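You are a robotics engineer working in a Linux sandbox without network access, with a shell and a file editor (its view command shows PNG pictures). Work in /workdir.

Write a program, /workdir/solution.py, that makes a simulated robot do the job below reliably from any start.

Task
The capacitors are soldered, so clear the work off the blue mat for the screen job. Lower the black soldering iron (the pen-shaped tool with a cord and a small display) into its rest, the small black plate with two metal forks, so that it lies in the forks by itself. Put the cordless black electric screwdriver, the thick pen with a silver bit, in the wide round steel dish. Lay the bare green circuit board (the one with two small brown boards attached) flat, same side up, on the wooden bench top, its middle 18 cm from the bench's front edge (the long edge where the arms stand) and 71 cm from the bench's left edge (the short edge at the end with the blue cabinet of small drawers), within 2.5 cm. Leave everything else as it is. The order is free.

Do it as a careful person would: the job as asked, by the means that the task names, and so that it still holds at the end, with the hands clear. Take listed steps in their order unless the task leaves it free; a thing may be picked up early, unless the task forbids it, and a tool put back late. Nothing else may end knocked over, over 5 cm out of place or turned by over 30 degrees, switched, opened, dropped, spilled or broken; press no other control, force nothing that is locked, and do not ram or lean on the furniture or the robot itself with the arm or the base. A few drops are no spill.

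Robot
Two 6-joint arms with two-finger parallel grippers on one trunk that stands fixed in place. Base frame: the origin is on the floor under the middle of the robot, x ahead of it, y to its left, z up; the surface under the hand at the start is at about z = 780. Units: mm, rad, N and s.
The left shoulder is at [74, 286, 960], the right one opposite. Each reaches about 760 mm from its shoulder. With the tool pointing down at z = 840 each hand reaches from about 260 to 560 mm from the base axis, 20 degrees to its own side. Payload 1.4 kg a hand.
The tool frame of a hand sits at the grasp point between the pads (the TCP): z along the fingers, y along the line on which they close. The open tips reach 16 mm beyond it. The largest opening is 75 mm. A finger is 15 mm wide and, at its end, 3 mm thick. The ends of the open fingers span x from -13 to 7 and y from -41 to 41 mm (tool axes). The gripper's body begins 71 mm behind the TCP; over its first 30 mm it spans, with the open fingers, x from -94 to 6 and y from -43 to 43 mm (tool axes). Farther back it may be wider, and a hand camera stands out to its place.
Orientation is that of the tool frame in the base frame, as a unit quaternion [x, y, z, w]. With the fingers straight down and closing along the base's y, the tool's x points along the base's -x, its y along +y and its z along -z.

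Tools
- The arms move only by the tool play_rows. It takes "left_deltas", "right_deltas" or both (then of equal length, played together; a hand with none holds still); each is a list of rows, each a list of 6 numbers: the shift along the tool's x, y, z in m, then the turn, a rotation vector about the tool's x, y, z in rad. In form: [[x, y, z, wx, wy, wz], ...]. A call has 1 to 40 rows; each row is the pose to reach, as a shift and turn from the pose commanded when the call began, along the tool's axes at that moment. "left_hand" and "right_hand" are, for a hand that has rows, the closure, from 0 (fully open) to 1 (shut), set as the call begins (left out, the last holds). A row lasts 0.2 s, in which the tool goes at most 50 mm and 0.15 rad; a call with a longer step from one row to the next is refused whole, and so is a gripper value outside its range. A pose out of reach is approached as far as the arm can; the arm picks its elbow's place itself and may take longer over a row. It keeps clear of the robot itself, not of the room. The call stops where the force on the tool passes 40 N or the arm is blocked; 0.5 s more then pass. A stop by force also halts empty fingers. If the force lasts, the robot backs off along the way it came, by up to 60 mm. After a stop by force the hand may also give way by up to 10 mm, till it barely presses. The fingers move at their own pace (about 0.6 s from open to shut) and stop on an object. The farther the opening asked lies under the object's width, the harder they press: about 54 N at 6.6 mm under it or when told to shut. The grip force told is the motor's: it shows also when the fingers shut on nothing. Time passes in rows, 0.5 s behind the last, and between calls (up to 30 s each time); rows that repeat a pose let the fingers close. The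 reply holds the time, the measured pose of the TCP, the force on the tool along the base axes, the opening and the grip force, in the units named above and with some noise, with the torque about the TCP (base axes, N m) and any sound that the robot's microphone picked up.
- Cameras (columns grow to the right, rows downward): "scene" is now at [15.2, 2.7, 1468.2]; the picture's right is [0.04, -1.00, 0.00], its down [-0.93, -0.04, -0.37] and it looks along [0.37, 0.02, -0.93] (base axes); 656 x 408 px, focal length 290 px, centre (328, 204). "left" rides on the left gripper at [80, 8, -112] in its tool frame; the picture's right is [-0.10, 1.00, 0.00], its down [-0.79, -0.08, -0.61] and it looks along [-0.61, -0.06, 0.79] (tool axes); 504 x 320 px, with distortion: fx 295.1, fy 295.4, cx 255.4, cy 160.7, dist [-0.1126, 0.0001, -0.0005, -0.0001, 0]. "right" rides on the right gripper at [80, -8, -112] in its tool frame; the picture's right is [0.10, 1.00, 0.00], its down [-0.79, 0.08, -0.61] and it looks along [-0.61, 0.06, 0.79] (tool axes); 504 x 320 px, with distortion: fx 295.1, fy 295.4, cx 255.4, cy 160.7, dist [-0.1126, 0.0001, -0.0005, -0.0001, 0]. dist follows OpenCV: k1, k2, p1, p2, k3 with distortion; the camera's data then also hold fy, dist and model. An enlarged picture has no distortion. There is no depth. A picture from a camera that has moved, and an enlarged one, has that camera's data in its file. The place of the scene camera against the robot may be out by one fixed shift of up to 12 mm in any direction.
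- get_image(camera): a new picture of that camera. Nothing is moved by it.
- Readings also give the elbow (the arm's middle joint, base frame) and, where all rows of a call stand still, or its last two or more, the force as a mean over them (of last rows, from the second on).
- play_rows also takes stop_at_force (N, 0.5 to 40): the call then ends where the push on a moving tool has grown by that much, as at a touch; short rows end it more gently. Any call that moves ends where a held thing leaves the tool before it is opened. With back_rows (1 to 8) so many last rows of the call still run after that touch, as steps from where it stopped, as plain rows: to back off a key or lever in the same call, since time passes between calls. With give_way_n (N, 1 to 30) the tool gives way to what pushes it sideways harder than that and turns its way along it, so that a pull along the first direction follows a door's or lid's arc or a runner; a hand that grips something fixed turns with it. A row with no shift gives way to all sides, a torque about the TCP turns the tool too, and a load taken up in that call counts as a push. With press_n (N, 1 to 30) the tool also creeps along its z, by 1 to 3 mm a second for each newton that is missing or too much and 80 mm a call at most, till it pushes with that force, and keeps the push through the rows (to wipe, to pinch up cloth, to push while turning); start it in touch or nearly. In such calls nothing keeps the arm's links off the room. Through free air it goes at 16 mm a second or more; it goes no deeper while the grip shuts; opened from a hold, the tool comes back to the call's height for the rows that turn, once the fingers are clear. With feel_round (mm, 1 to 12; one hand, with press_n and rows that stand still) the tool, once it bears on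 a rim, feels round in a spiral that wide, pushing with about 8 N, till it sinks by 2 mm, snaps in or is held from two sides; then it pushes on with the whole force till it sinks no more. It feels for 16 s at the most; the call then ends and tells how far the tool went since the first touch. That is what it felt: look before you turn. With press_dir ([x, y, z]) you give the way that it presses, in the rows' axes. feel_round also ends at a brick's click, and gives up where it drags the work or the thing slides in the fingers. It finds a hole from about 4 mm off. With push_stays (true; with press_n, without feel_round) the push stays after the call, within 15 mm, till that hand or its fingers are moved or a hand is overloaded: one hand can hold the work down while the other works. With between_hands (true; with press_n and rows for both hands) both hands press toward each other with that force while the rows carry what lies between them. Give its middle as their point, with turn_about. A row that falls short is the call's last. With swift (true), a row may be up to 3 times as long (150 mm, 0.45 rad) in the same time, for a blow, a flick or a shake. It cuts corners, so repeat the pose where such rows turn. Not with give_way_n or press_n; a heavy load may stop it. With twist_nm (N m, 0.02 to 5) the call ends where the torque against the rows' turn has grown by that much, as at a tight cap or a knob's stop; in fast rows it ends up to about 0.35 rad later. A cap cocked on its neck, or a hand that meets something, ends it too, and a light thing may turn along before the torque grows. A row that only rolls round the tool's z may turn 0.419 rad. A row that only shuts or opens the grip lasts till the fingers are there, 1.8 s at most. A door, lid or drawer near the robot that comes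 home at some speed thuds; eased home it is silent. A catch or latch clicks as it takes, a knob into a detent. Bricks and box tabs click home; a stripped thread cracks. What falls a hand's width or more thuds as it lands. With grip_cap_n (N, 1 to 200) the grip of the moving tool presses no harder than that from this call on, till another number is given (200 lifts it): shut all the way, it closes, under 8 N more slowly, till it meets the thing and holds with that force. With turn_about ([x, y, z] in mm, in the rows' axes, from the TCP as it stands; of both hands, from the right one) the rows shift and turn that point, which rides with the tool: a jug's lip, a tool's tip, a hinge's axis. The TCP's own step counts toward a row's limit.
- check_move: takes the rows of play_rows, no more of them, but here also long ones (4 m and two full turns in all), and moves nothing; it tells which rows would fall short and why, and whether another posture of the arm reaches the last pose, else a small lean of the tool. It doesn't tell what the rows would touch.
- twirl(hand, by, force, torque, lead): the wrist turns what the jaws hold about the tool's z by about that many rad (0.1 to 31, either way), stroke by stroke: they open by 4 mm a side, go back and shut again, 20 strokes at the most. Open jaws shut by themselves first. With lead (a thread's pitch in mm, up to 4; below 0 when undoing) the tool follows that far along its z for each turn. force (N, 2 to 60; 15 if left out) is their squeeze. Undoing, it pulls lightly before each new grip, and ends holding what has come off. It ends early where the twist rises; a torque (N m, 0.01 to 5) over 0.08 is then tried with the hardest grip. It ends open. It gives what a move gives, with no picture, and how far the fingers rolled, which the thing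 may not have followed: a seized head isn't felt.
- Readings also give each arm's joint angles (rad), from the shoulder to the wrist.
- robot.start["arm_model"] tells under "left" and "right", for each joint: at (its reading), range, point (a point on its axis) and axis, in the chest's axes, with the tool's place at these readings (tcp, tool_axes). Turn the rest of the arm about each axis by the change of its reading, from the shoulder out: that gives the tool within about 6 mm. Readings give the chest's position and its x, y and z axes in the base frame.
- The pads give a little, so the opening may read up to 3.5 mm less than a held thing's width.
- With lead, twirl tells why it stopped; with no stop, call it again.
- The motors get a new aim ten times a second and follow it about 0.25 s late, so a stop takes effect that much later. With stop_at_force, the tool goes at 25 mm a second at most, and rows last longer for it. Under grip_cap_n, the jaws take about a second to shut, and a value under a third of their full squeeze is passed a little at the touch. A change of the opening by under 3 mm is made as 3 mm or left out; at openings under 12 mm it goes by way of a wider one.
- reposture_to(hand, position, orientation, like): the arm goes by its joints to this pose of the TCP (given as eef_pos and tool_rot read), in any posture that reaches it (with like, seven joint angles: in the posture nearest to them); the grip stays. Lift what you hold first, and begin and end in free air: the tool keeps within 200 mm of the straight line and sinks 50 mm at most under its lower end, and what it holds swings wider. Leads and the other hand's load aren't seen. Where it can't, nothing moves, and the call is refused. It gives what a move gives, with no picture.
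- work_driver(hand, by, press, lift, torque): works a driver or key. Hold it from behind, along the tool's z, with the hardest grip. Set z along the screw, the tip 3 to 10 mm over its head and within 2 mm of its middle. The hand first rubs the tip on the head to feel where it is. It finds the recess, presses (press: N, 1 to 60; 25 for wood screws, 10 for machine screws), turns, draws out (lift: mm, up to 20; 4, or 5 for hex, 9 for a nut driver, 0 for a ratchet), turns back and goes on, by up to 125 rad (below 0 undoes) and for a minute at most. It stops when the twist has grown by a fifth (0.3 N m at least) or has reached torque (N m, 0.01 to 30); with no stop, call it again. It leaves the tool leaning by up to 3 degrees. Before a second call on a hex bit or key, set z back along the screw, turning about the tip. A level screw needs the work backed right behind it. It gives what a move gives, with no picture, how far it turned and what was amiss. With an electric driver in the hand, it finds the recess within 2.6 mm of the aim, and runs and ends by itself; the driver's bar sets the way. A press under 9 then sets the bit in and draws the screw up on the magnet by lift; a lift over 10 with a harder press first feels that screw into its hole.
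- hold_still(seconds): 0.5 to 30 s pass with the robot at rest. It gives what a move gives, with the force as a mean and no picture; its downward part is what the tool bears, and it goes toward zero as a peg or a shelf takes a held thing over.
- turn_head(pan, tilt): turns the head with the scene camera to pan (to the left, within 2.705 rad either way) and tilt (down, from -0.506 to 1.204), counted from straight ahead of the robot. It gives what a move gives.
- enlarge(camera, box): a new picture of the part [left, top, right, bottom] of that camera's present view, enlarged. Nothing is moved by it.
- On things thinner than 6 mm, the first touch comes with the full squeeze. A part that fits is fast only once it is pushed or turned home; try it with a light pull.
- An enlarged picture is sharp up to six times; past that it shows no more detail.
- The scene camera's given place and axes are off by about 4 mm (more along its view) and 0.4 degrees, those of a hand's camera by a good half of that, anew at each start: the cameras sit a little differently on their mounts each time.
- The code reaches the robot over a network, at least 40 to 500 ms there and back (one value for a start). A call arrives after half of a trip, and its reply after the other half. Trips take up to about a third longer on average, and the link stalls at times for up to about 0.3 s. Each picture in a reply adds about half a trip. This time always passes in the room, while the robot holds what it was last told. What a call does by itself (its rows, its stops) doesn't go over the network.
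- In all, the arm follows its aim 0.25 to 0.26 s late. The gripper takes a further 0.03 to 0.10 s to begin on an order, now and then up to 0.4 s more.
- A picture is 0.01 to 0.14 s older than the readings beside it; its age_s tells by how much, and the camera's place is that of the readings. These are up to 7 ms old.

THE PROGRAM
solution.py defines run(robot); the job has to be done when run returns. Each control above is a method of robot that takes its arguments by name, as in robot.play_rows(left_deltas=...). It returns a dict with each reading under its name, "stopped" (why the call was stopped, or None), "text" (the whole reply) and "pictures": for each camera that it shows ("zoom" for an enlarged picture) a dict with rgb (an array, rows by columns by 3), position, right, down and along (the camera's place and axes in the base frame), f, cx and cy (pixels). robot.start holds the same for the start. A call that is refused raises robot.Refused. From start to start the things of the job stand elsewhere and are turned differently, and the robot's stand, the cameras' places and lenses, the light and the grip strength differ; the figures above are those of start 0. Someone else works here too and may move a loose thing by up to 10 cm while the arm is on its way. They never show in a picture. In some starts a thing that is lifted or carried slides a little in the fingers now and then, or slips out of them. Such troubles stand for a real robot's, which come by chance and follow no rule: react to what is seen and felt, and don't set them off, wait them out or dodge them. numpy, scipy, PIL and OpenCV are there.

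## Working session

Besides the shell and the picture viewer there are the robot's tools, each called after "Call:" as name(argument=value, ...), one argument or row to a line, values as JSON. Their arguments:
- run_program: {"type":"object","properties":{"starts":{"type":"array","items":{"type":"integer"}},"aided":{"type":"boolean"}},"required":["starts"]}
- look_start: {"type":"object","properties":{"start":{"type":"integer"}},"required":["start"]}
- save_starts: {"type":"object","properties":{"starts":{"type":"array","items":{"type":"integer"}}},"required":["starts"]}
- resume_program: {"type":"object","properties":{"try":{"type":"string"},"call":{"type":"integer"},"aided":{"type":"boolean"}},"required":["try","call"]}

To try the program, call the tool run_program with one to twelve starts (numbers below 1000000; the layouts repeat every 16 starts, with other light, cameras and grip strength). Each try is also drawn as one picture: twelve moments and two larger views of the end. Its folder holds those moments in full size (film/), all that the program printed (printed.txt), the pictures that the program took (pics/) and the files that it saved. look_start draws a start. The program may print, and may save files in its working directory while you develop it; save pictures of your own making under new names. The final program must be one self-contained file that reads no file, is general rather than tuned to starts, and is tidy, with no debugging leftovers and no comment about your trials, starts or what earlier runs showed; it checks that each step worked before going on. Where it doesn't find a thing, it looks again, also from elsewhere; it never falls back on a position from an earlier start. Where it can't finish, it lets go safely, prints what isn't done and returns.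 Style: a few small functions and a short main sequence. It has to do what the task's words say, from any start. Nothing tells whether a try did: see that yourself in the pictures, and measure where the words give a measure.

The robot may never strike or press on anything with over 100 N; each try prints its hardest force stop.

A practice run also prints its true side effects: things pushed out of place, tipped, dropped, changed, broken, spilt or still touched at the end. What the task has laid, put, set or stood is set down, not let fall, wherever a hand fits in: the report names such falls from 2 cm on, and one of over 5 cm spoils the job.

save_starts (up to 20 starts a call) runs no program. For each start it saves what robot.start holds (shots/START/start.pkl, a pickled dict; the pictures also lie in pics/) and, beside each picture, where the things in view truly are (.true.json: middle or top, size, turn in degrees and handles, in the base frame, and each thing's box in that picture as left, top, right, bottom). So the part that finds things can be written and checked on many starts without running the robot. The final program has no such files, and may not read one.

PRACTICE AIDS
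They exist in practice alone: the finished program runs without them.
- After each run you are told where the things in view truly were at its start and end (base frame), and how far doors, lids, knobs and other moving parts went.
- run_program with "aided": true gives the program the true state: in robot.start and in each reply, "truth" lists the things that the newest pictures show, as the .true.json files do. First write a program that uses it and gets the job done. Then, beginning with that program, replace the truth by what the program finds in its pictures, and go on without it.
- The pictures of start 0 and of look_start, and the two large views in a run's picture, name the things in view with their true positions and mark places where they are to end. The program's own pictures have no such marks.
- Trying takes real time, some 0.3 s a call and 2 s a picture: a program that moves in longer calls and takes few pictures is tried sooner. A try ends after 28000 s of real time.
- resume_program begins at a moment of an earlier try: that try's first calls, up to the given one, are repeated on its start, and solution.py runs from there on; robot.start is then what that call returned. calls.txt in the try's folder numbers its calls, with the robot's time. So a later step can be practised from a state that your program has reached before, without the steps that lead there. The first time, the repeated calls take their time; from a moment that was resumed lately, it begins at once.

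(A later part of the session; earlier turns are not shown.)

```bash
cd /workdir; ls; ls runs | tail -20; wc -l src/*.py; python3 dev/sum.py runs/025_start54 | head -150
```

```text
dev
final_v1.py
pics
runs
shots
solution.py
src
src_v1
src_v2
src_v3
src_v4
src_v5
src_v6
start0
v
017_start1013
017_start1014
017_start1015
017_start1016
017_start1017
018_start1011
019_start1011
020_start1011
021_start1011
022_start1011
023_start1011
024_start1011
024_start1013
024_start1016
025_start48
025_start50
025_start53
025_start54
025_start56
025_start59
  371 src/1_see.py
  168 src/2_plan.py
  211 src/3_arm.py
  364 src/4_job.py
 1114 total
025_start54 nomatch0.10 
  [lay] 17 R0.36/0/40/0>-55 fit.85 0/37/0 nomatch0.34 nomatch0.25 fit.85 dn1.1 hand[-0,1,2,-0,-0,0].84 put-2.02 
  [lower] 68 R0.36/180/10/-8>-90 fit.76 180/10/-8 fit.73 dn-0.3 hand[1,0,-1,0,-1,-0].78 holder.00 put-2.85 
  [lower] 116 R0.36/180/10/0>-153 fit.26 TROUBLE(it is not where it was seen) 
  [lower] 136 R0.36/180/10/0>-153 fit.24 TROUBLE(it is not where it was seen) 
  [lower] 156 R0.36/180/10/0>-153 fit.63 180/10/0 fit.92 dn0.8 hand[-1,-0,1,0,1,0].55 holder.00 TROUBLE(the iron's rest has been moved) 
  [lower] 206 R0.36/0/10/0>23 fit.28 TROUBLE(it is not where it was seen) 
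  [lower] 226 R0.36/0/10/0>23 fit.26 TROUBLE(it is not where it was seen) 
  [lower] 246 R0.36/180/10/0>-156 fit.25 TROUBLE(it is not where it was seen) 
  [lower] 266 R0.36/0/10/0>23 fit.26 TROUBLE(it is not where it was seen) 
  [lower] 286 R0.36/0/10/0>23 fit.29 TROUBLE(it is not where it was seen) 
  [lower] 306 R0.36/0/10/0>23 fit.27 TROUBLE(it is not where it was seen) 
  [lower] 326 R0.36/0/10/0>23 fit.28 TROUBLE(it is not where it was seen) 
  [lower] 346 R0.36/0/10/0>23 fit.29 TROUBLE(it is not where it was seen) 
  [put] 366 R0.36/180/31/0>-135 fit.66 180/31/0 fit.92 dn0.5 hand[-0,-0,0,0,1,0].70 holder.00 put-5.00 roll0/10.48 roll0/10.48
```

```bash
cd /workdir; cat src/1_see.py
```

```text
"""Clears the blue mat: iron into its rest, screwdriver into the dish, circuit board onto the bench.

The scene camera's pictures are laid out as a plan of the bench.  Things are found by fitting their
outlines to pictures, and a hand learns where it truly is by matching its own picture to the plan.
Lengths are in mm, angles in degrees, poses are 4 x 4 matrices in the base frame.
"""
import contextlib
import itertools

import cv2
import numpy as np
from scipy.ndimage import gaussian_filter1d
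from scipy.spatial.transform import Rotation

TOP = 780.0                        # height of the bench top
FROM_FRONT, FROM_LEFT = 180.0, 710.0
WORK_AREA = (150, 850), (-480, 520)
WOOD = np.array([195.0, 162.0, 120.0])    # pictures are balanced so that the bench has this colour


class Trouble(Exception):
    """A step did not work; the message tells why."""


def require(condition, otherwise):
    if not condition:
        raise Trouble(otherwise)


# ---------------------------------------------------------------- poses

def pose(xyz=(0, 0, 0), yaw=0.0, pitch=0.0, roll=0.0):
    return rigid(Rotation.from_euler("ZYX", [yaw, pitch, roll], degrees=True).as_matrix(), xyz)


def rigid(axes, xyz):
    result = np.eye(4)
    result[:3, :3], result[:3, 3] = axes, xyz
    return result


def place(frame, points):
    return np.asarray(points, float) @ frame[:3, :3].T + frame[:3, 3]


def shifted(frame, shift):
    return pose(shift) @ frame


def twisted(frame, twist):
    """The frame, shifted by twist[:3] and turned about its origin by twist[3:] (rad, base axes)."""
    return rigid(Rotation.from_rotvec(twist[3:]).as_matrix() @ frame[:3, :3], frame[:3, 3] + twist[:3])


def twist_to(frame, goal):
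    turn = Rotation.from_matrix(goal[:3, :3] @ frame[:3, :3].T).as_rotvec()
    return np.r_[goal[:3, 3] - frame[:3, 3], turn]


def yaw_of(frame):
    return np.degrees(np.arctan2(frame[1, 0], frame[0, 0]))


def unit(vectors):
    return vectors / np.linalg.norm(vectors, axis=-1, keepdims=True)


inverse, norm = np.linalg.inv, np.linalg.norm


# ---------------------------------------------------------------- pictures

def camera_pose(picture):
    axes = np.array([picture["right"], picture["down"], picture["along"]]).T
    return rigid(Rotation.from_matrix(axes).as_matrix(), picture["position"])


def white_balance(picture):
    """The gains that give the bench its usual colour in this camera."""
    rgb = cv2.GaussianBlur(picture["rgb"], (0, 0), 2).reshape(-1, 3).astype(float)
    r, g, b = rgb.T
    return WOOD / np.median(rgb[(r - b > 0.17 * r) & (r - b < 0.6 * r) & (r > 0.97 * g) & (r > 70)], axis=0)


class View:
    """A picture with the pose of its camera; `hidden` marks the pixels that the hand covers."""

    def __init__(self, picture, gains, camera):
        self.rgb = (picture["rgb"] * gains).astype(np.float32)
        self.hidden = np.zeros(self.rgb.shape[:2], np.uint8)
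        self.camera = camera
        self.focal = np.array([picture["f"], picture.get("fy", picture["f"])])
        self.centre = np.array([picture["cx"], picture["cy"]]) - 0.5
        self.bend = picture["dist"][0] if "dist" in picture else 0.0

    def pixels(self, points):
        local = place(inverse(self.camera), points)
        flat = local[..., :2] / np.maximum(local[..., 2:], 1e-3)
        square = np.minimum((flat ** 2).sum(-1, keepdims=True), 2.5)
        return flat * (1 + self.bend * square) * self.focal + self.centre

    def hide(self, corners):
        """Marks the pixels that a convex body with these corners covers."""
        cv2.fillConvexPoly(self.hidden, cv2.convexHull(self.pixels(corners).round().astype(np.int32)), 1)

    def colours(self, pixels, blur=0.0):
        """The colours at a grid of pixels, and which of these are in view."""
        at = pixels.clip(-9, 9999).astype(np.float32)
        rgb = cv2.GaussianBlur(self.rgb, (0, 0), blur) if blur else self.rgb
        seen = cv2.remap(self.hidden, at, None, cv2.INTER_NEAREST, borderValue=1) == 0
        return cv2.remap(rgb, at, None, cv2.INTER_LINEAR, borderMode=cv2.BORDER_REPLICATE), seen


def grid(xs, ys, step, z):
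    x, y = np.meshgrid(np.arange(*xs, step), np.arange(*ys, step), indexing="ij")
    return np.dstack([x, y, np.full(x.shape, z)])


def from_above(views, points, blur=0.0):
    """The views laid onto a level grid of points, and which of the points any of them shows."""
    plan, known = np.zeros(points.shape, np.float32), np.zeros(points.shape[:2], bool)
    for view in views:
        rgb, seen = view.colours(view.pixels(points), blur)
        plan[seen] = rgb[seen]
        known |= seen
    return plan, known


DARK, GREY, TOOL, BLUE, GREEN = range(5)


def blueness(rgb):
    return (rgb[..., 2] - rgb[..., 0]) / (rgb[..., 2] + rgb[..., 0] + 10)


def cues(rgb):
    """How dark, colourless, both of these, blue and green each colour is; a clear edge is a step of one."""
    r, g, b = np.moveaxis(rgb, -1, 0)
    hue = blueness(rgb)
    dark = np.clip(np.log(190 / (rgb.max(-1) + 8)) / 1.2, 0, 1.5)
    grey = np.clip(np.minimum((0.85 - hue) / 0.7, (hue + 0.23) / 0.2), 0, 1)
    green = np.clip((g - np.maximum(r, b)) / (0.4 * g + 10), -0.5, 0.5)
    return np.stack([dark, grey, 0.7 * dark + 0.5 * grey, np.clip((b - r) / 170, 0, 1), green], -1)


def is_wood(rgb):
    r, g, b = np.moveaxis(rgb, -1, 0)
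    return (r - b > 0.17 * r) & (r - b < 0.62 * r) & (r > g) & (r > 45)


def is_mat(rgb):
    r, g, b = np.moveaxis(rgb, -1, 0)
    return (b - r > 0.5 * b) & (b > 75) & (b > g)


def is_black(rgb):
    return (np.abs(blueness(rgb)) < 0.13) & (rgb.max(-1) < 130)


def is_teal(rgb):
    return np.abs(blueness(rgb) - 0.28) < 0.14


def is_steel(rgb):
    return (np.abs(blueness(rgb) - 0.06) < 0.2) & (rgb.max(-1) > 100)


# ---------------------------------------------------------------- outlines of things

def edge(cue, *corners, radius=0.0, rise=0.0, spacing=3.0):
    """Probes along a line whose outside lies to the right, seen from above.

    The outline shows `radius` beside the line of a round piece, and `rise` above or below the
    line of an upright face, at its top from behind and at its foot from the front.
    """
    probes = []
    for start, end in zip(np.array(corners[:-1], float), np.array(corners[1:], float)):
        count = max(2, int(norm(end - start) / spacing))
        probes += [[*(start + (end - start) * (i + 0.5) / count), *unit(end - start), radius, rise, cue]
                   for i in range(count)]
    return probes


def rod(cue, start, end, radius):
    return edge(cue, (start, 0, 0), (end, 0, 0), (start, 0, 0), radius=radius)


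def rod_end(cue, x, radius, facing):
    return edge(cue, (x, -facing * radius / 2, 0), (x, facing * radius / 2, 0), rise=0.9 * radius, spacing=1.2)


def plate(cue, length, width, z, rise, spacing):
    corners = [(x * length / 2, y * width / 2, z) for x, y in ((-1, -1), (1, -1), (1, 1), (-1, 1))]
    return [edge(cue, corners[i - 1], corners[i], rise=rise, spacing=spacing) for i in range(4)]


def disc(cue, centre, radius, sides):
    angles = np.linspace(0, 2 * np.pi, sides + 1)
    return edge(cue, *(centre + radius * np.c_[np.cos(angles), np.sin(angles), 0 * angles]))


class Shape:
    """A thing's outline in parts, `enough` of which has to show; `height` is that of its origin at rest.

    `paint` lists stretches along a rod, each with its radius and a test of its colour.
    """

    def __init__(self, name, height, parts, turns=360, enough=0.6, paint=()):
        self.name, self.height, self.turns, self.enough = name, height, turns, enough
        self.paint = [(grid((start, end), (-wide, wide + 1), 1.0, 0.0), test) for start, end, wide, test in paint]
        probes = np.vstack(parts)
        self.points, self.tangent, self.radius, self.rise = probes[:, :3], probes[:, 3:6], probes[:, 6:7], probes[:, 7]
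        self.outward = np.cross(self.tangent, [0, 0, 1])
        self.cue = probes[:, 8].astype(int)
        self.parts = np.split(np.arange(len(probes)), np.cumsum([len(part) for part in parts])[:-1])

    def outline(self, frame, view):
        """The points at which the view should show the probes."""
        sight = self.points - place(inverse(frame), view.camera[:3, 3])
        points = self.points + self.radius * unit(np.cross(sight, self.tangent))
        points[:, 2] += self.rise * np.sign((self.outward * sight).sum(1))
        return place(frame, points)


IRON = Shape("soldering iron", TOP + 9, [
    rod(GREY, -93, -50, 2.7) + rod(GREY, -48, -32, 2.1),
    rod(TOOL, -17, 35, 7.4) + rod_end(DARK, -19, 7, -1),
    rod(TOOL, 35, 87, 7.7)],
    enough=0.45, paint=[(-40, -21, 1, is_steel), (-17, -9, 3, is_black), (-9, 85, 5, is_black)])
SCREWDRIVER = Shape("screwdriver", TOP + 9.5, [
    rod(GREY, -102, -92, 2) + rod(GREY, -90, -81, 4.7) + rod_end(DARK, -78.5, 7, -1),
    rod(TOOL, -76, -22, 7.8), rod(TOOL, -22, 34, 7.8),
    rod(TOOL, 34, 88, 7.8) + rod_end(TOOL, 90, 7, 1)],
    enough=0.4, paint=[(-98, -82, 1, is_steel), (-74, 86, 5, is_teal)])
KEYS_FROM_TOP = 62.0               # the angle round the screwdriver at which its keys lie as it rests
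BOARD = Shape("circuit board", TOP + 7, [
    edge(GREEN, (-20, 42.3, 0), (-33.4, 42.3, 0), (-33.4, 32, 0)) + edge(GREEN, (-33.4, 10, 0), (-33.4, -15, 0))
    + edge(GREEN, (-3, -40, 0), (20, -40, 0))
    + edge(GREEN, (47, -19, 0), (47, -9, 0)) + edge(GREEN, (47, 6, 0), (47, 30, 0)),
    edge(DARK, (-28.3, 29, 3.5), (-28.3, -24, 3.5), rise=3.5) + edge(DARK, (-5.5, -6, 3.5), (-5.5, 10, 3.5), rise=3.5),
    disc(DARK, (18.5, 9.5, 0.3), 7.6, 8) + disc(DARK, (23, -19, 0.3), 7.4, 8)], enough=0.5)
REST = Shape("iron's rest", TOP, plate(TOOL, 99, 59, 3.5, 2, 4), turns=180)
IN_FORKS = 32.0                    # the height of the iron's axis over the bench as it lies in the rest
DISH = Shape("steel dish", TOP, [disc(GREY, (0, 0, 42), 74.5, 45)], turns=1)
MAT = Shape("blue mat", TOP + 2, plate(BLUE, 304.5, 405, 0, 1, 8), turns=180)
FINGER = np.array([(60, -45, 6), (46, -13, 6), (44, -5, 6), (41.2, 15, 6),
                   (37.5, 15.8, 6), (37.5, 15.5, -4), (37.5, 5.7, -14.7), (37.5, -11, -27)])
FINGERS = Shape("fingers", 0, [edge(DARK, *FINGER, spacing=2), edge(DARK, *FINGER[::-1] * [-1, 1, 1], spacing=2)])
FINGERS_IN_TOOL = rigid([[0, 0, 1], [1, 0, 0], [0, 1, 0]], (0, 0, 0))

LEVEL = np.array([20, 20, 0.01, 0.01, 0.01, 10])     # slack of a fit: x, y, z, then turns about them
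RAISED = np.array([20, 20, 15, 0.01, 10, 10])


def find_edges(shape, frame, view, reach):
    """For each probe the best step within reach: its pixel, normal in mm per pixel, strength and visibility."""
    points = shape.outline(frame, view)
    at = view.pixels(points)
    normal = unit((view.pixels(points + shape.tangent @ frame[:3, :3].T) - at)[:, ::-1] * [-1, 1] + 1e-9)
    scale = view.focal[0] / place(inverse(view.camera), points)[:, 2:].clip(10)
    steps = np.arange(-reach - 2, reach + 2.01, 0.25)
    line = at[:, None] + steps[:, None] * (normal * scale)[:, None]
    rgb, seen = view.colours(line)
    rows = np.arange(len(points))
    kernel = np.sin(np.linspace(-np.pi, np.pi, 17))
    windows = np.lib.stride_tricks.sliding_window_view
    drop = windows(cues(rgb)[rows, :, shape.cue], 17, axis=1) @ (-2 * kernel / np.abs(kernel).sum())
    drop *= windows(seen, 17, axis=1).all(-1)
    best = (drop * (1 - 0.3 * (steps[8:-8] / reach) ** 2)).argmax(1)
    return line[rows, best + 8], normal / scale, drop[rows, best], seen[:, np.abs(steps) < 3].all(1)


def fit(shape, guess, views, slack, reach=8.0, helpers=()):
    """The pose near the guess that fits the views and helpers best, and the share of outline that the views show."""
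    def posed(change):
        return guess @ twisted(np.eye(4), np.r_[change[:3], np.radians(change[3:])])

    def misses(change):
        return np.array([((view.pixels(shape.outline(posed(change), view)) - at) * normal).sum(1)
                         for view, at, normal in zip([*views, *helpers], pixels, normals)])

    change = np.zeros(6)
    for span in (reach, reach / 2 + 1, 2.5):
        found = [find_edges(shape, posed(change), view, span) for view in [*views, *helpers]]
        pixels, normals, drops, seen = map(np.array, zip(*found))
        for _ in range(4):
            miss = misses(change).ravel()
            effect = np.array([(misses(change + nudge).ravel() - miss) / 0.01 for nudge in 0.01 * np.eye(6)])
            weighted = effect * (seen * np.clip(drops / 0.4 - 0.25, 0, 1)).ravel() / (1 + (4 * miss / span) ** 2)
            stiffness = weighted @ effect.T + np.diag(slack ** -2.0)
            change -= np.linalg.solve(stiffness, weighted @ miss + change / slack ** 2)
    good = (seen & (drops > 0.18) & (np.abs(misses(change)) < 1.6))[:len(views)].any(0)
    seen = seen[:len(views)].any(0)
    shares = [good[part].sum() / seen[part].sum() for part in shape.parts if seen[part].mean() > 0.3] or [0.0]
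    return posed(change), (min(shares) + np.mean(shares)) / 2 * min(seen.mean() / 0.35, 1)


def paint_match(shape, frame, views):
    """How well the colours agree with the shape's paint, from 0 to 1; they tell the two rods and their ends apart."""
    match = 1.0
    for stretch, has_colour in shape.paint:
        rgb, seen = from_above(views, place(frame, stretch), 0.7)
        match = min(match, has_colour(rgb[seen]).mean() / 0.6 if seen.any() else 0.5)
    return match


def strongest(fits):
    return max(fits, key=lambda found: found[1], default=(None, 0))


def best_fit(shape, guesses, views, slack=LEVEL, reach=8.0):
    """The best of the fits from these guesses, and how well its outline and colours agree."""
    fits = [fit(shape, guess, views, slack, reach) for guess in guesses]
    return strongest((frame, share * paint_match(shape, frame, views)) for frame, share in fits)


def candidates(shape, views, step=2.0, count=4):
    """The level poses at which the shape's outline and paint show most strongly."""
    def sweep(layer, spots, weights):
        """For each place of the turned shape, the weighted sum of the layer over these of its spots."""
        cells = np.round(place(pose(yaw=yaw), spots)[:, :2] / step).astype(int)
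        half = np.abs(cells).max(0)
        stencil = np.zeros(2 * half + 1, np.float32)
        np.add.at(stencil, tuple((cells + half).T), weights)
        return cv2.filter2D(layer, -1, stencil, borderType=cv2.BORDER_REPLICATE)

    points = grid(*WORK_AREA, step, shape.height + shape.points[:, 2].mean())
    plan, known = from_above(views, points, 1.0)
    layers = cv2.split(cv2.GaussianBlur(cues(plan) * known[..., None], (0, 0), 0.7))
    painted = [(np.float32(has_colour(plan) & known), stretch[:, stretch.shape[1] // 2]) for stretch, has_colour in shape.paint]
    sides = np.vstack([shape.points + shape.outward * (shape.radius + out) for out in (-2.5, 3)])
    best, best_yaw = np.full(known.shape, -np.inf), np.zeros(known.shape)
    for yaw in range(0, shape.turns, 3):
        score = sum(sweep(layers[cue], sides, np.kron([1, -1], shape.cue == cue)) for cue in np.unique(shape.cue))
        for layer, spots in painted:
            score *= 0.3 + np.minimum(sweep(layer, spots, 1 / len(spots)), 0.7)
        best_yaw[score > best] = yaw
        best = np.maximum(best, score)
    peaks = np.argwhere((best == cv2.dilate(best, np.ones((9, 9)))) & known)
    peaks = sorted(map(tuple, peaks), key=lambda peak: -best[peak])[:count]
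    return [pose([*points[peak][:2], shape.height], best_yaw[peak]) for peak in peaks]


def propped(frame, camera, heights):
    """The pose of a rod that looks like the given one from the camera, with its front and rear at these heights."""
    ends = place(frame, [(-80, 0, 0), (80, 0, 0)])
    front, rear = ends + (camera[:3, 3] - ends) * ((heights - ends[:, 2]) / (camera[2, 3] - ends[:, 2]))[:, None]
    x, y, z = unit(rear - front)
    return pose((front + rear) / 2, np.degrees(np.arctan2(y, x)), -np.degrees(np.arcsin(z)))


def bluest(guesses, views, count=4):
    """Those of the guesses that best cover the screwdriver's bluish body."""
    body = grid((-76, 89), (-6, 7), 4, 0).reshape(-1, 3)
    rgb, _ = from_above(views, np.array([place(guess, body) for guess in guesses]), 0.7)
    return [guesses[index] for index in np.argsort(-np.clip(blueness(rgb), 0, 0.15).mean(1))[:count]]


def roll_of(frame, views):
    """By how much the screwdriver has rolled, from where its grey keys show; 90 if they have rolled out of sight."""
    along, rolls = np.arange(-70, 62, 0.5), np.arange(-180, 180, 5)
    around = np.radians(rolls + KEYS_FROM_TOP)
    normals = np.c_[0 * around, -np.sin(around), np.cos(around)] @ frame[:3, :3].T
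    hue = blueness(from_above(views, place(frame, along[:, None, None] * [1, 0, 0]) + 7.8 * normals)[0])
    facing = np.clip(3 * normals @ unit(views[0].camera[:3, 3] - frame[:3, 3]) - 0.6, 0, 1)
    greyer = np.median(hue, axis=0) - hue[(-23 < along) & (along < 1)].mean(0)
    greyer = gaussian_filter1d(greyer * facing, 2, mode="wrap")
    LOG('roll', rolls[greyer.argmax()], greyer.max() * 100)
    if greyer.max() > 0.04:
        return rolls[greyer.argmax()]
    return 90 if facing[rolls == 0].max() > 0.8 else 0
```

```bash
cd /workdir; cat src/2_plan.py src/3_arm.py
```

```text
# ---------------------------------------------------------------- the plan of the bench

def texture(rgb, seen):
    """The fine pattern of the bare bench and mat, freed of the lighting, and where it shows."""
    def mean(values, width):
        return cv2.GaussianBlur(values * bare, (0, 0), width) / (cv2.GaussianBlur(bare, (0, 0), width) + 1e-3)

    smooth = cv2.GaussianBlur(rgb, (0, 0), 0.7)
    bare = ((is_wood(smooth) | is_mat(smooth)) & seen).astype(np.float32)
    bare = cv2.erode(cv2.morphologyEx(bare, cv2.MORPH_CLOSE, np.ones((3, 3))), np.ones((3, 3)))
    r, g, b = np.moveaxis(rgb, -1, 0)
    layers = []
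    for layer, floor in ((np.log(g + b + 20), 0.015), ((b - r) / (b + r + 20), 0.05)):
        detail = mean(layer, 1) - mean(layer, 4)
        layers.append(detail / np.sqrt(mean(detail ** 2, 6) + floor ** 2) * bare)
    return np.dstack(layers), bare


class Plan:
    """The pattern of the bench from above, against which a hand's picture is matched."""

    def __init__(self, views):
        self.levels = {}
        for step in (4, 2, 1):
            points = grid(*WORK_AREA, step, TOP + 1.5)
            self.levels[step] = (points, *texture(*from_above(views, points, 0.4 * step)))

    def overlay(self, view, step):
        """The points of the plan near the camera, with pattern and mask from the plan and from the view."""
        points, pattern, bare = self.levels[step]
        height = view.camera[2, 3] - TOP
        near = norm(points - view.camera[:3, 3], axis=-1) < 1.6 * height + 130
        window = tuple(slice(index.min(), index.max()) for index in np.nonzero(near))
        rgb, seen = view.colours(view.pixels(points[window]), max(0.3, 0.3 * step * view.focal[0] / (height + 30)))
        return points[window], pattern[window], bare[window], *texture(rgb, seen & near[window])

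    def jump(self, view, reach=12):
        """Moves the view's camera to the best match among coarse shifts and turns."""
        start, matches = view.camera, []
        for yaw in (-4, 0, 4):
            view.camera = twisted(start, np.radians([0, 0, 0, 0, 0, yaw]))
            _, pattern, _, shown, _ = self.overlay(view, 4)
            padded = cv2.copyMakeBorder(pattern, *[reach] * 4, cv2.BORDER_CONSTANT)
            scores = cv2.matchTemplate(padded, shown, cv2.TM_CCORR)
            x, y = 4.0 * (np.array(np.unravel_index(scores.argmax(), scores.shape)) - reach)
            lean = 0.6 / (start[2, 3] - TOP)
            twist = np.array([0.4 * x, 0.4 * y, 0, lean * y, -lean * x, 0])
            matches.append((scores.max(), twisted(view.camera, twist)))
        view.camera = max(matches, key=lambda match: match[0])[1]

    def slide(self, view, step):
        """Moves the view's camera one Gauss-Newton step toward the plan; gives the match from 0 to 1."""
        def mean(values):
            return cv2.GaussianBlur(values.sum(-1) * both, (0, 0), 8)

        points, pattern, bare, shown, shown_bare = self.overlay(view, step)
        both = bare * shown_bare
        match = mean(shown * pattern) / np.sqrt(mean(shown ** 2) * mean(pattern ** 2) + 0.003)
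        use = cv2.erode(both, np.ones((3, 3))) > 0
        if use.sum() * step ** 2 < 3000:
            return 0.0
        rays = points[use] - view.camera[:3, 3]
        along_x, along_y = (slope[use] for slope in np.gradient((shown + pattern) / 2, step, axis=(0, 1)))
        slopes = np.stack([along_x, along_y, -(along_x * rays[:, :1] + along_y * rays[:, 1:2]) / rays[:, 2:]], -1)
        effect = np.concatenate([slopes, np.cross(rays[:, None], slopes)], -1).reshape(-1, 6)
        miss = (shown - pattern)[use]
        weighted = effect.T * (np.clip(match[use, None] + 0.2, 0.05, 1) ** 2 / (1 + miss ** 2)).ravel()
        damping = np.diag([0.05] * 3 + [1e3] * 3)
        view.camera = twisted(view.camera, 1.5 * np.linalg.solve(weighted @ effect + damping, weighted @ miss.ravel()))
        return match[use].mean()

    def locate(self, view):
        """Corrects the pose of the view's camera, if the view matches the plan; tells whether it does."""
        start = view.camera
        for coarse in (False, True):
            if coarse:
                self.jump(view)
            match = [self.slide(view, step) for step in [4] * 7 + [2] * 5 + [1] * 3][-1]
            LOG('   match', match, coarse)
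            if match > 0.35 and norm(view.camera[:3, 3] - start[:3, 3]) < 45:
                return True
            view.camera = start
        return False


def wood_edge(views, frame, length, reach):
    """The line, as two points, at which the wood ends along the frame's y axis."""
    plan, known = from_above(views, place(frame, grid((0, length), (0, reach), 2.0, 0.0)), 0.8)
    r, g, b = np.moveaxis(plan, -1, 0)
    wood = cv2.morphologyEx(((r - b > 0.15 * (r + b + 10)) & (r > g)).astype(np.uint8), cv2.MORPH_OPEN, np.ones((3, 3)))
    xs, ys = np.arange(0, length, 2.0), reach - 1 - 2.0 * wood[:, ::-1].argmax(1)
    beyond = (ys // 2 + 3).astype(int).clip(0, known.shape[1] - 1)
    inside = wood.any(1) & known[np.arange(len(xs)), beyond] & (ys < reach - 8)
    xs, ys = xs[inside], ys[inside]
    lines = itertools.product(zip(xs, ys), np.arange(-0.2, 0.2, 0.01))
    on_line = max((np.abs(ys - y - slope * (xs - x)) < 3 for (x, y), slope in lines), key=np.sum, default=np.zeros(0))
    LOG('   edge', on_line.sum(), len(xs))
    require(on_line.sum() >= 50, "an edge of the bench is not in view")
    line = np.polyfit(xs[on_line], ys[on_line], 1)
    return place(frame, [(x, np.polyval(line, x), 0) for x in xs[on_line][[0, -1]]])[:, :2]


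class Bench:
    """What the scene camera has seen: its views, the plan, the things and the board's place."""

    def __init__(self, robot):
        self.robot, self.gains = robot, white_balance(robot.start["pictures"]["scene"])
        self.mount, self.pans_left = np.eye(4), itertools.cycle((0.95, 0.75, 1.15))
        self.views, self.found, self.plan, self.spot = [], {}, None, None

    def zoom(self, pan, targets):
        """Turns the head and gives an enlarged view round each target."""
        self.robot.turn_head(pan=pan, tilt=1.0)
        whole = self.robot.get_image(camera="scene")["pictures"]["scene"]
        size = np.array(whole["rgb"].shape[1::-1])
        part = size / 3
        corners = np.clip(View(whole, 1, camera_pose(whole)).pixels(targets) - part / 2, 0, size - part)
        boxes = np.c_[corners, corners + part].astype(int).tolist()
        pictures = [self.robot.enlarge(camera="scene", box=box)["pictures"]["zoom"] for box in boxes]
        return [View(picture, self.gains, camera_pose(picture) @ self.mount) for picture in pictures]

    def level(self):
        """Corrects the camera's height and tilt by the mat, which lies flat and is of known size."""
        mat, share = best_fit(MAT, candidates(MAT, self.views), self.views, np.array([20, 20, 20, 2, 2, 5]), 22)
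        LOG('mat', mat[:3, 3], np.degrees(mat[2, :2]), share)
        if share > 0.6:
            given = self.views[0].camera
            true = pose((0, 0, MAT.height), yaw_of(mat)) @ inverse(mat) @ given
            true[:2, 3] = given[:2, 3]
            self.mount = inverse(given) @ true
            for view in self.views:
                view.camera = view.camera @ self.mount

    def survey(self):
        first = not self.views
        self.views = self.zoom(0.0, [(x, y, TOP) for x in (280, 600) for y in (210, -210)])
        if first:
            self.level()
        self.plan, self.found = Plan(self.views), {}

    def search(self, shape, views):
        """The thing's pose in the views, or None.  The iron shows poorly over its rest, so it is sought there first."""
        if shape is IRON and self.find(REST) is not None:
            seats = [pose(yaw=turn) @ pose((along, 0, IN_FORKS)) for turn in (0, 180) for along in range(-44, -5, 7)]
            frame, share = best_fit(IRON, self.find(REST) @ np.array(seats), views)
            LOG('seated?', frame[:3, 3], yaw_of(frame), share)
            if share > 0.27:
                return frame
        frame, share = best_fit(shape, candidates(shape, views), views)
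        LOG('find', shape.name, frame[:3, 3], yaw_of(frame), share)
        return frame if share > shape.enough else None

    def find(self, shape):
        """The thing's pose as of the last survey, or None."""
        if shape not in self.found:
            self.found[shape] = self.search(shape, self.views)
        return self.found[shape]

    def measure_spot(self):
        """Finds the board's place from the front and left edges; each call looks at the left one from another side."""
        front = wood_edge(self.views, pose((450, -400, TOP), 90), 800, 400)
        left = wood_edge(self.zoom(next(self.pans_left), [(480, 900, TOP)]), pose((200, 650, TOP)), 560, 450)
        leftward = unit(front[1] - front[0])
        axes = np.array([leftward[::-1] * [1, -1], leftward])
        self.spot = np.array([axes[0] @ front[0] + FROM_FRONT, axes[1] @ left.mean(0) - FROM_LEFT]) @ axes
        LOG('spot', self.spot, front.ravel(), left.ravel())


# ---------------------------------------------------------------- arms

JOINTS = [0, 1, 3, 4, 5, 6]
FRICTION = np.array([3, 13, 4.5, 2.5, 3, 4.5]) / 1000    # rad by which each joint trails its aim
SAG = np.array([0, 3, 0, 1.5, 0, 0]) / 1000              # rad by which it gives way to the arm's weight
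STRAIGHTEST_ELBOW = 0.53
FULL_OPENING = 75.0
GRIP_FORCE = 35.0
FINGERTIP = (6, 0, 16)             # the lowest corner of the fingers, in the tool frame


def pointing(yaw=0.0, pitch=0.0, roll=0.0):
    """A hand that points down, leans by pitch toward the direction yaw and by roll to the side of it."""
    return pose(yaw=yaw) @ pose(roll=roll) @ pose(pitch=180 - pitch)


class Arm:
    """An arm that learns from its camera by how much its joint readings are off."""

    def __init__(self, robot, side):
        self.robot, self.side, self.sign = robot, side, 1 if side == "left" else -1
        start, model = robot.start, robot.start["arm_model"][side]
        self.chest = rigid(np.array(start["chest axes"]).T, start["chest position"])
        self.at, self.range, self.pivots, self.axes = (np.array(model[key])[JOINTS]
                                                       for key in ("at", "range", "point", "axis"))
        self.tool = rigid(np.array(model["tool_axes"]).T, model["tcp"])
        self.offsets = np.zeros(9)                       # of the six joints, then of the plan against the base
        self.doubt = np.diag([0.035] * 6 + [10] * 3) ** 2
        self.lag = np.zeros(6)                           # how far each joint that has stuck is behind its aim
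        self.note(start)
        self.command = self.pose
        picture = start["pictures"][side]
        self.gains = white_balance(picture)
        self.mount = self.given_mount = inverse(self.pose) @ camera_pose(picture)
        self.home, self.ready = (pose((x, y * self.sign, 1000)) @ pointing() for x, y in ((150, 500), (350, 320)))

    def forward(self, joints):
        """The tool's pose at these joint angles, and its twist per radian of each joint."""
        frame, axes, pivots = self.chest, [], []
        turns = Rotation.from_rotvec(self.axes * (joints - self.at)[:, None]).as_matrix()
        for axis, pivot, turn in zip(self.axes, self.pivots, turns):
            axes.append(frame[:3, :3] @ axis)
            pivots.append(place(frame, pivot))
            frame = frame @ rigid(turn, pivot - turn @ pivot)
        frame = frame @ self.tool
        return frame, np.c_[np.cross(axes, frame[:3, 3] - pivots), axes].T

    def backward(self, goal, joints):
        """The joint angles near the given ones that bring the tool to the goal, or None."""
        scale = np.array([1, 1, 1, 300, 300, 300])
        for _ in range(25):
            frame, effect = self.forward(joints)
            miss, effect = twist_to(frame, goal) * scale, effect * scale[:, None]
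            if np.abs(miss).max() < 0.05:
                return joints
            change = np.linalg.solve(effect.T @ effect + 10 * np.eye(6), effect.T @ miss)
            joints = joints + change * min(1, 0.5 / np.abs(change).max())
        return None

    def joints_for(self, goal):
        """The joint readings at which the hand truly is at the goal, or None."""
        joints = self.backward(shifted(goal, -self.offsets[6:]), np.array([0, 0.6, 1.2, 1.2, 1.57, 0]))
        return None if joints is None else joints - self.offsets[:6]

    def reaches(self, goal, margin):
        """Whether the hand gets to the goal within the joints' ranges, with the elbow bent by the margin to spare."""
        joints = self.joints_for(goal)
        if joints is None or joints[2] < STRAIGHTEST_ELBOW + margin:
            return False
        return (joints > self.range[:, 0] + 0.06).all() and (joints < self.range[:, 1] - 0.06).all()

    def row_to(self, joints):
        """The shift and turn from the commanded pose to that of these joint readings, as the robot takes them."""
        shift, turn = twist_to(self.command, self.forward(joints)[0]).reshape(2, 3) @ self.command[:3, :3]
        return np.r_[shift / 1000, turn]

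    def passes(self, goals):
        """Whether the hand can go through these poses without meeting the robot itself."""
        way = [self.joints_for(goal) for goal in (self.ready, *goals, self.ready)]
        if any(joints is None for joints in way):
            return False
        reply = self.robot.check_move(**{f"{self.side}_deltas": [self.row_to(joints).tolist() for joints in way]})
        LOG('  check', reply["text"][:150])
        return "fall short" not in reply["text"]

    @property
    def pose(self):
        return shifted(self.forward(self.joints + self.offsets[:6])[0], self.offsets[6:])

    def note(self, reply):
        """Takes over the readings of a reply."""
        read = rigid(Rotation.from_quat(reply[f"{self.side}_tool_rot"]).as_matrix(), reply[f"{self.side}_eef_pos"])
        self.settle(read, np.array(reply[f"{self.side}_joint angles"])[JOINTS])
        self.gap = reply[f"{self.side}_finger_gap"]

    def settle(self, read, joints):
        exact = self.backward(read, joints)
        self.joints = joints if exact is None else exact

    def play(self, rows, **options):
        """Plays the rows and keeps track of the commanded pose."""
        try:
            reply = self.robot.play_rows(**{f"{self.side}_deltas": rows.tolist()}, **options)
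        except self.robot.Refused as why:
            raise Trouble(f"a move was refused ({why})") from why
        self.note(reply)
        self.command = self.command @ twisted(np.eye(4), rows[-1] * [1000, 1000, 1000, 1, 1, 1])
        if reply["stopped"] or "out of reach" in reply["text"]:
            self.command = self.forward(self.joints)[0]
        return reply["stopped"]

    def step(self, goal):
        """One straight move, with each joint's aim set past the goal by its friction."""
        target, before = self.joints_for(goal), self.joints
        require(target is not None, "it is out of reach")
        way = np.sign(target - before) * (np.abs(target - before) > 0.0012)
        aim = target + way * np.maximum(FRICTION, way * self.lag)
        row = self.row_to(aim - SAG)
        length, angle = 1000 * norm(row[:3]), norm(row[3:])
        count = min(int(max(length / 20, angle / 0.07, length ** 0.5 / 1.5)) + 1, 39)
        eased = np.sin(np.linspace(0, np.pi / 2, count + 1)[1:]) ** 2
        stopped = self.play(np.outer([*eased, 1], row))
        stuck = (way != 0) & (way * (self.joints - before) < 0.5 * np.abs(target - before)) & (not stopped)
        self.lag = np.where(stuck, aim - self.joints, 0)
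        LOG('    step', goal[:3, 3], 'miss', twist_to(goal, self.pose) * [1, 1, 1, 57, 57, 57], 'gap', self.gap, stopped or '')
        require(not stopped, f"the move was stopped ({stopped})")
        require(norm(self.pose[:3, 3] - goal[:3, 3]) < 30, "the arm was held back")

    def move(self, goal):
        """Goes to the goal, and corrects if it ends far off."""
        for _ in range(3):
            self.step(goal)
            if norm(twist_to(self.pose, goal) * [1, 1, 1, 100, 100, 100]) < 5:
                break

    def creep(self, goal):
        """Goes to the goal in short steps, till it is there or touches something; gives the way left."""
        direction = unit(goal[:3, 3] - self.pose[:3, 3])
        left, pressed = norm(goal[:3, 3] - self.pose[:3, 3]), 0.0
        for _ in range(25):
            stride = min(left, 5.0)
            self.step(shifted(goal, (stride - left) * direction))
            gained = left - (goal[:3, 3] - self.pose[:3, 3]) @ direction
            left, pressed = left - gained, pressed + max(stride - gained, 2) if gained < 0.4 * stride else 0.0
            if left < 1.2 or pressed > 9:
                break
        return left

    def grip(self, gap):
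        """Opens the fingers to the gap; at 0 they hold what is between them."""
        closure = float(np.clip(1 - gap / FULL_OPENING, 0, 1))
        self.play(np.zeros((8 if gap == 0 else 3, 6)), grip_cap_n=GRIP_FORCE, **{f"{self.side}_hand": closure})
        LOG('  grip', gap, '->', self.gap)

    def go(self, goal):
        """A long move through the air, which swings round the shoulder on the way from or to the home pose."""
        if (self.pose[0, 3] < 200) != (goal[0, 3] < 200):
            self.step(self.ready)
        self.step(goal)

    def park(self):
        if norm(self.pose[:3, 3] - self.home[:3, 3]) > 40:
            self.go(self.home)

    def look(self):
        """A new view from the hand's camera."""
        picture = self.robot.get_image(camera=self.side)["pictures"][self.side]
        self.settle(camera_pose(picture) @ inverse(self.given_mount), self.joints)
        return self.view(picture)

    def view(self, picture):
        """The picture as a view from where the hand is, with the gripper marked as hidden."""
        view = View(picture, self.gains, self.pose @ self.mount)
        shared = [(7.5, 10, -13), (-40, -1, -28), (-40, -1, -70)]
        tip, base = [(7.5, -1, 17.5), (7.5, 5.5, 17), (-5, -1, 17), (-15, -1, 7)], [(7.5, 29, -55), (7.5, 29, -75)]
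        for side, piece in itertools.product((1, -1), (tip, base)):
            view.hide(place(self.pose, (np.array(shared + piece) + [0, self.gap / 2, 0]) * [1, side, 1]))
        view.hidden[int(view.pixels(place(self.pose, (7, 0, -57)))[1]):] = 1
        return view

    def find_fingers(self):
        """Corrects the camera's place on the hand by where it sees the open fingers."""
        view = self.look()
        view.hidden[:], view.camera = 0, self.mount
        fingers, share = fit(FINGERS, FINGERS_IN_TOOL, [view], np.array([4, 4, 4, 0.01, 0.01, 0.01]), 6)
        LOG('fingers', self.side, fingers[:3, 3], share)
        if share > 0.7:
            self.mount = shifted(self.mount, -fingers[:3, 3])

    def locate(self, plan, view, joints):
        """Corrects the offsets by a view that was taken at these joint readings, if it matches the plan."""
        frame, effect = self.forward(joints + self.offsets[:6])
        frame, effect = shifted(frame, self.offsets[6:]), np.c_[effect, np.eye(6, 3)]
        view.camera = frame @ self.mount
        if plan.locate(view):
            miss = twist_to(frame, view.camera @ inverse(self.mount))
            LOG('  locate', self.side, miss * [1, 1, 1, 57, 57, 57])
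            self.doubt += np.diag([0.004] * 6 + [1] * 3) ** 2
            noise = np.diag([0.5] * 3 + [0.003] * 3) ** 2
            gain = self.doubt @ effect.T @ inverse(effect @ self.doubt @ effect.T + noise)
            self.offsets += gain @ miss
            self.doubt -= gain @ effect @ self.doubt
            view.camera = shifted(self.forward(joints + self.offsets[:6])[0], self.offsets[6:]) @ self.mount
        return view

    def look_at(self, plan):
        """A new view from the hand's camera, with the hand's pose corrected by it."""
        view = self.look()
        return self.locate(plan, view, self.joints)
```

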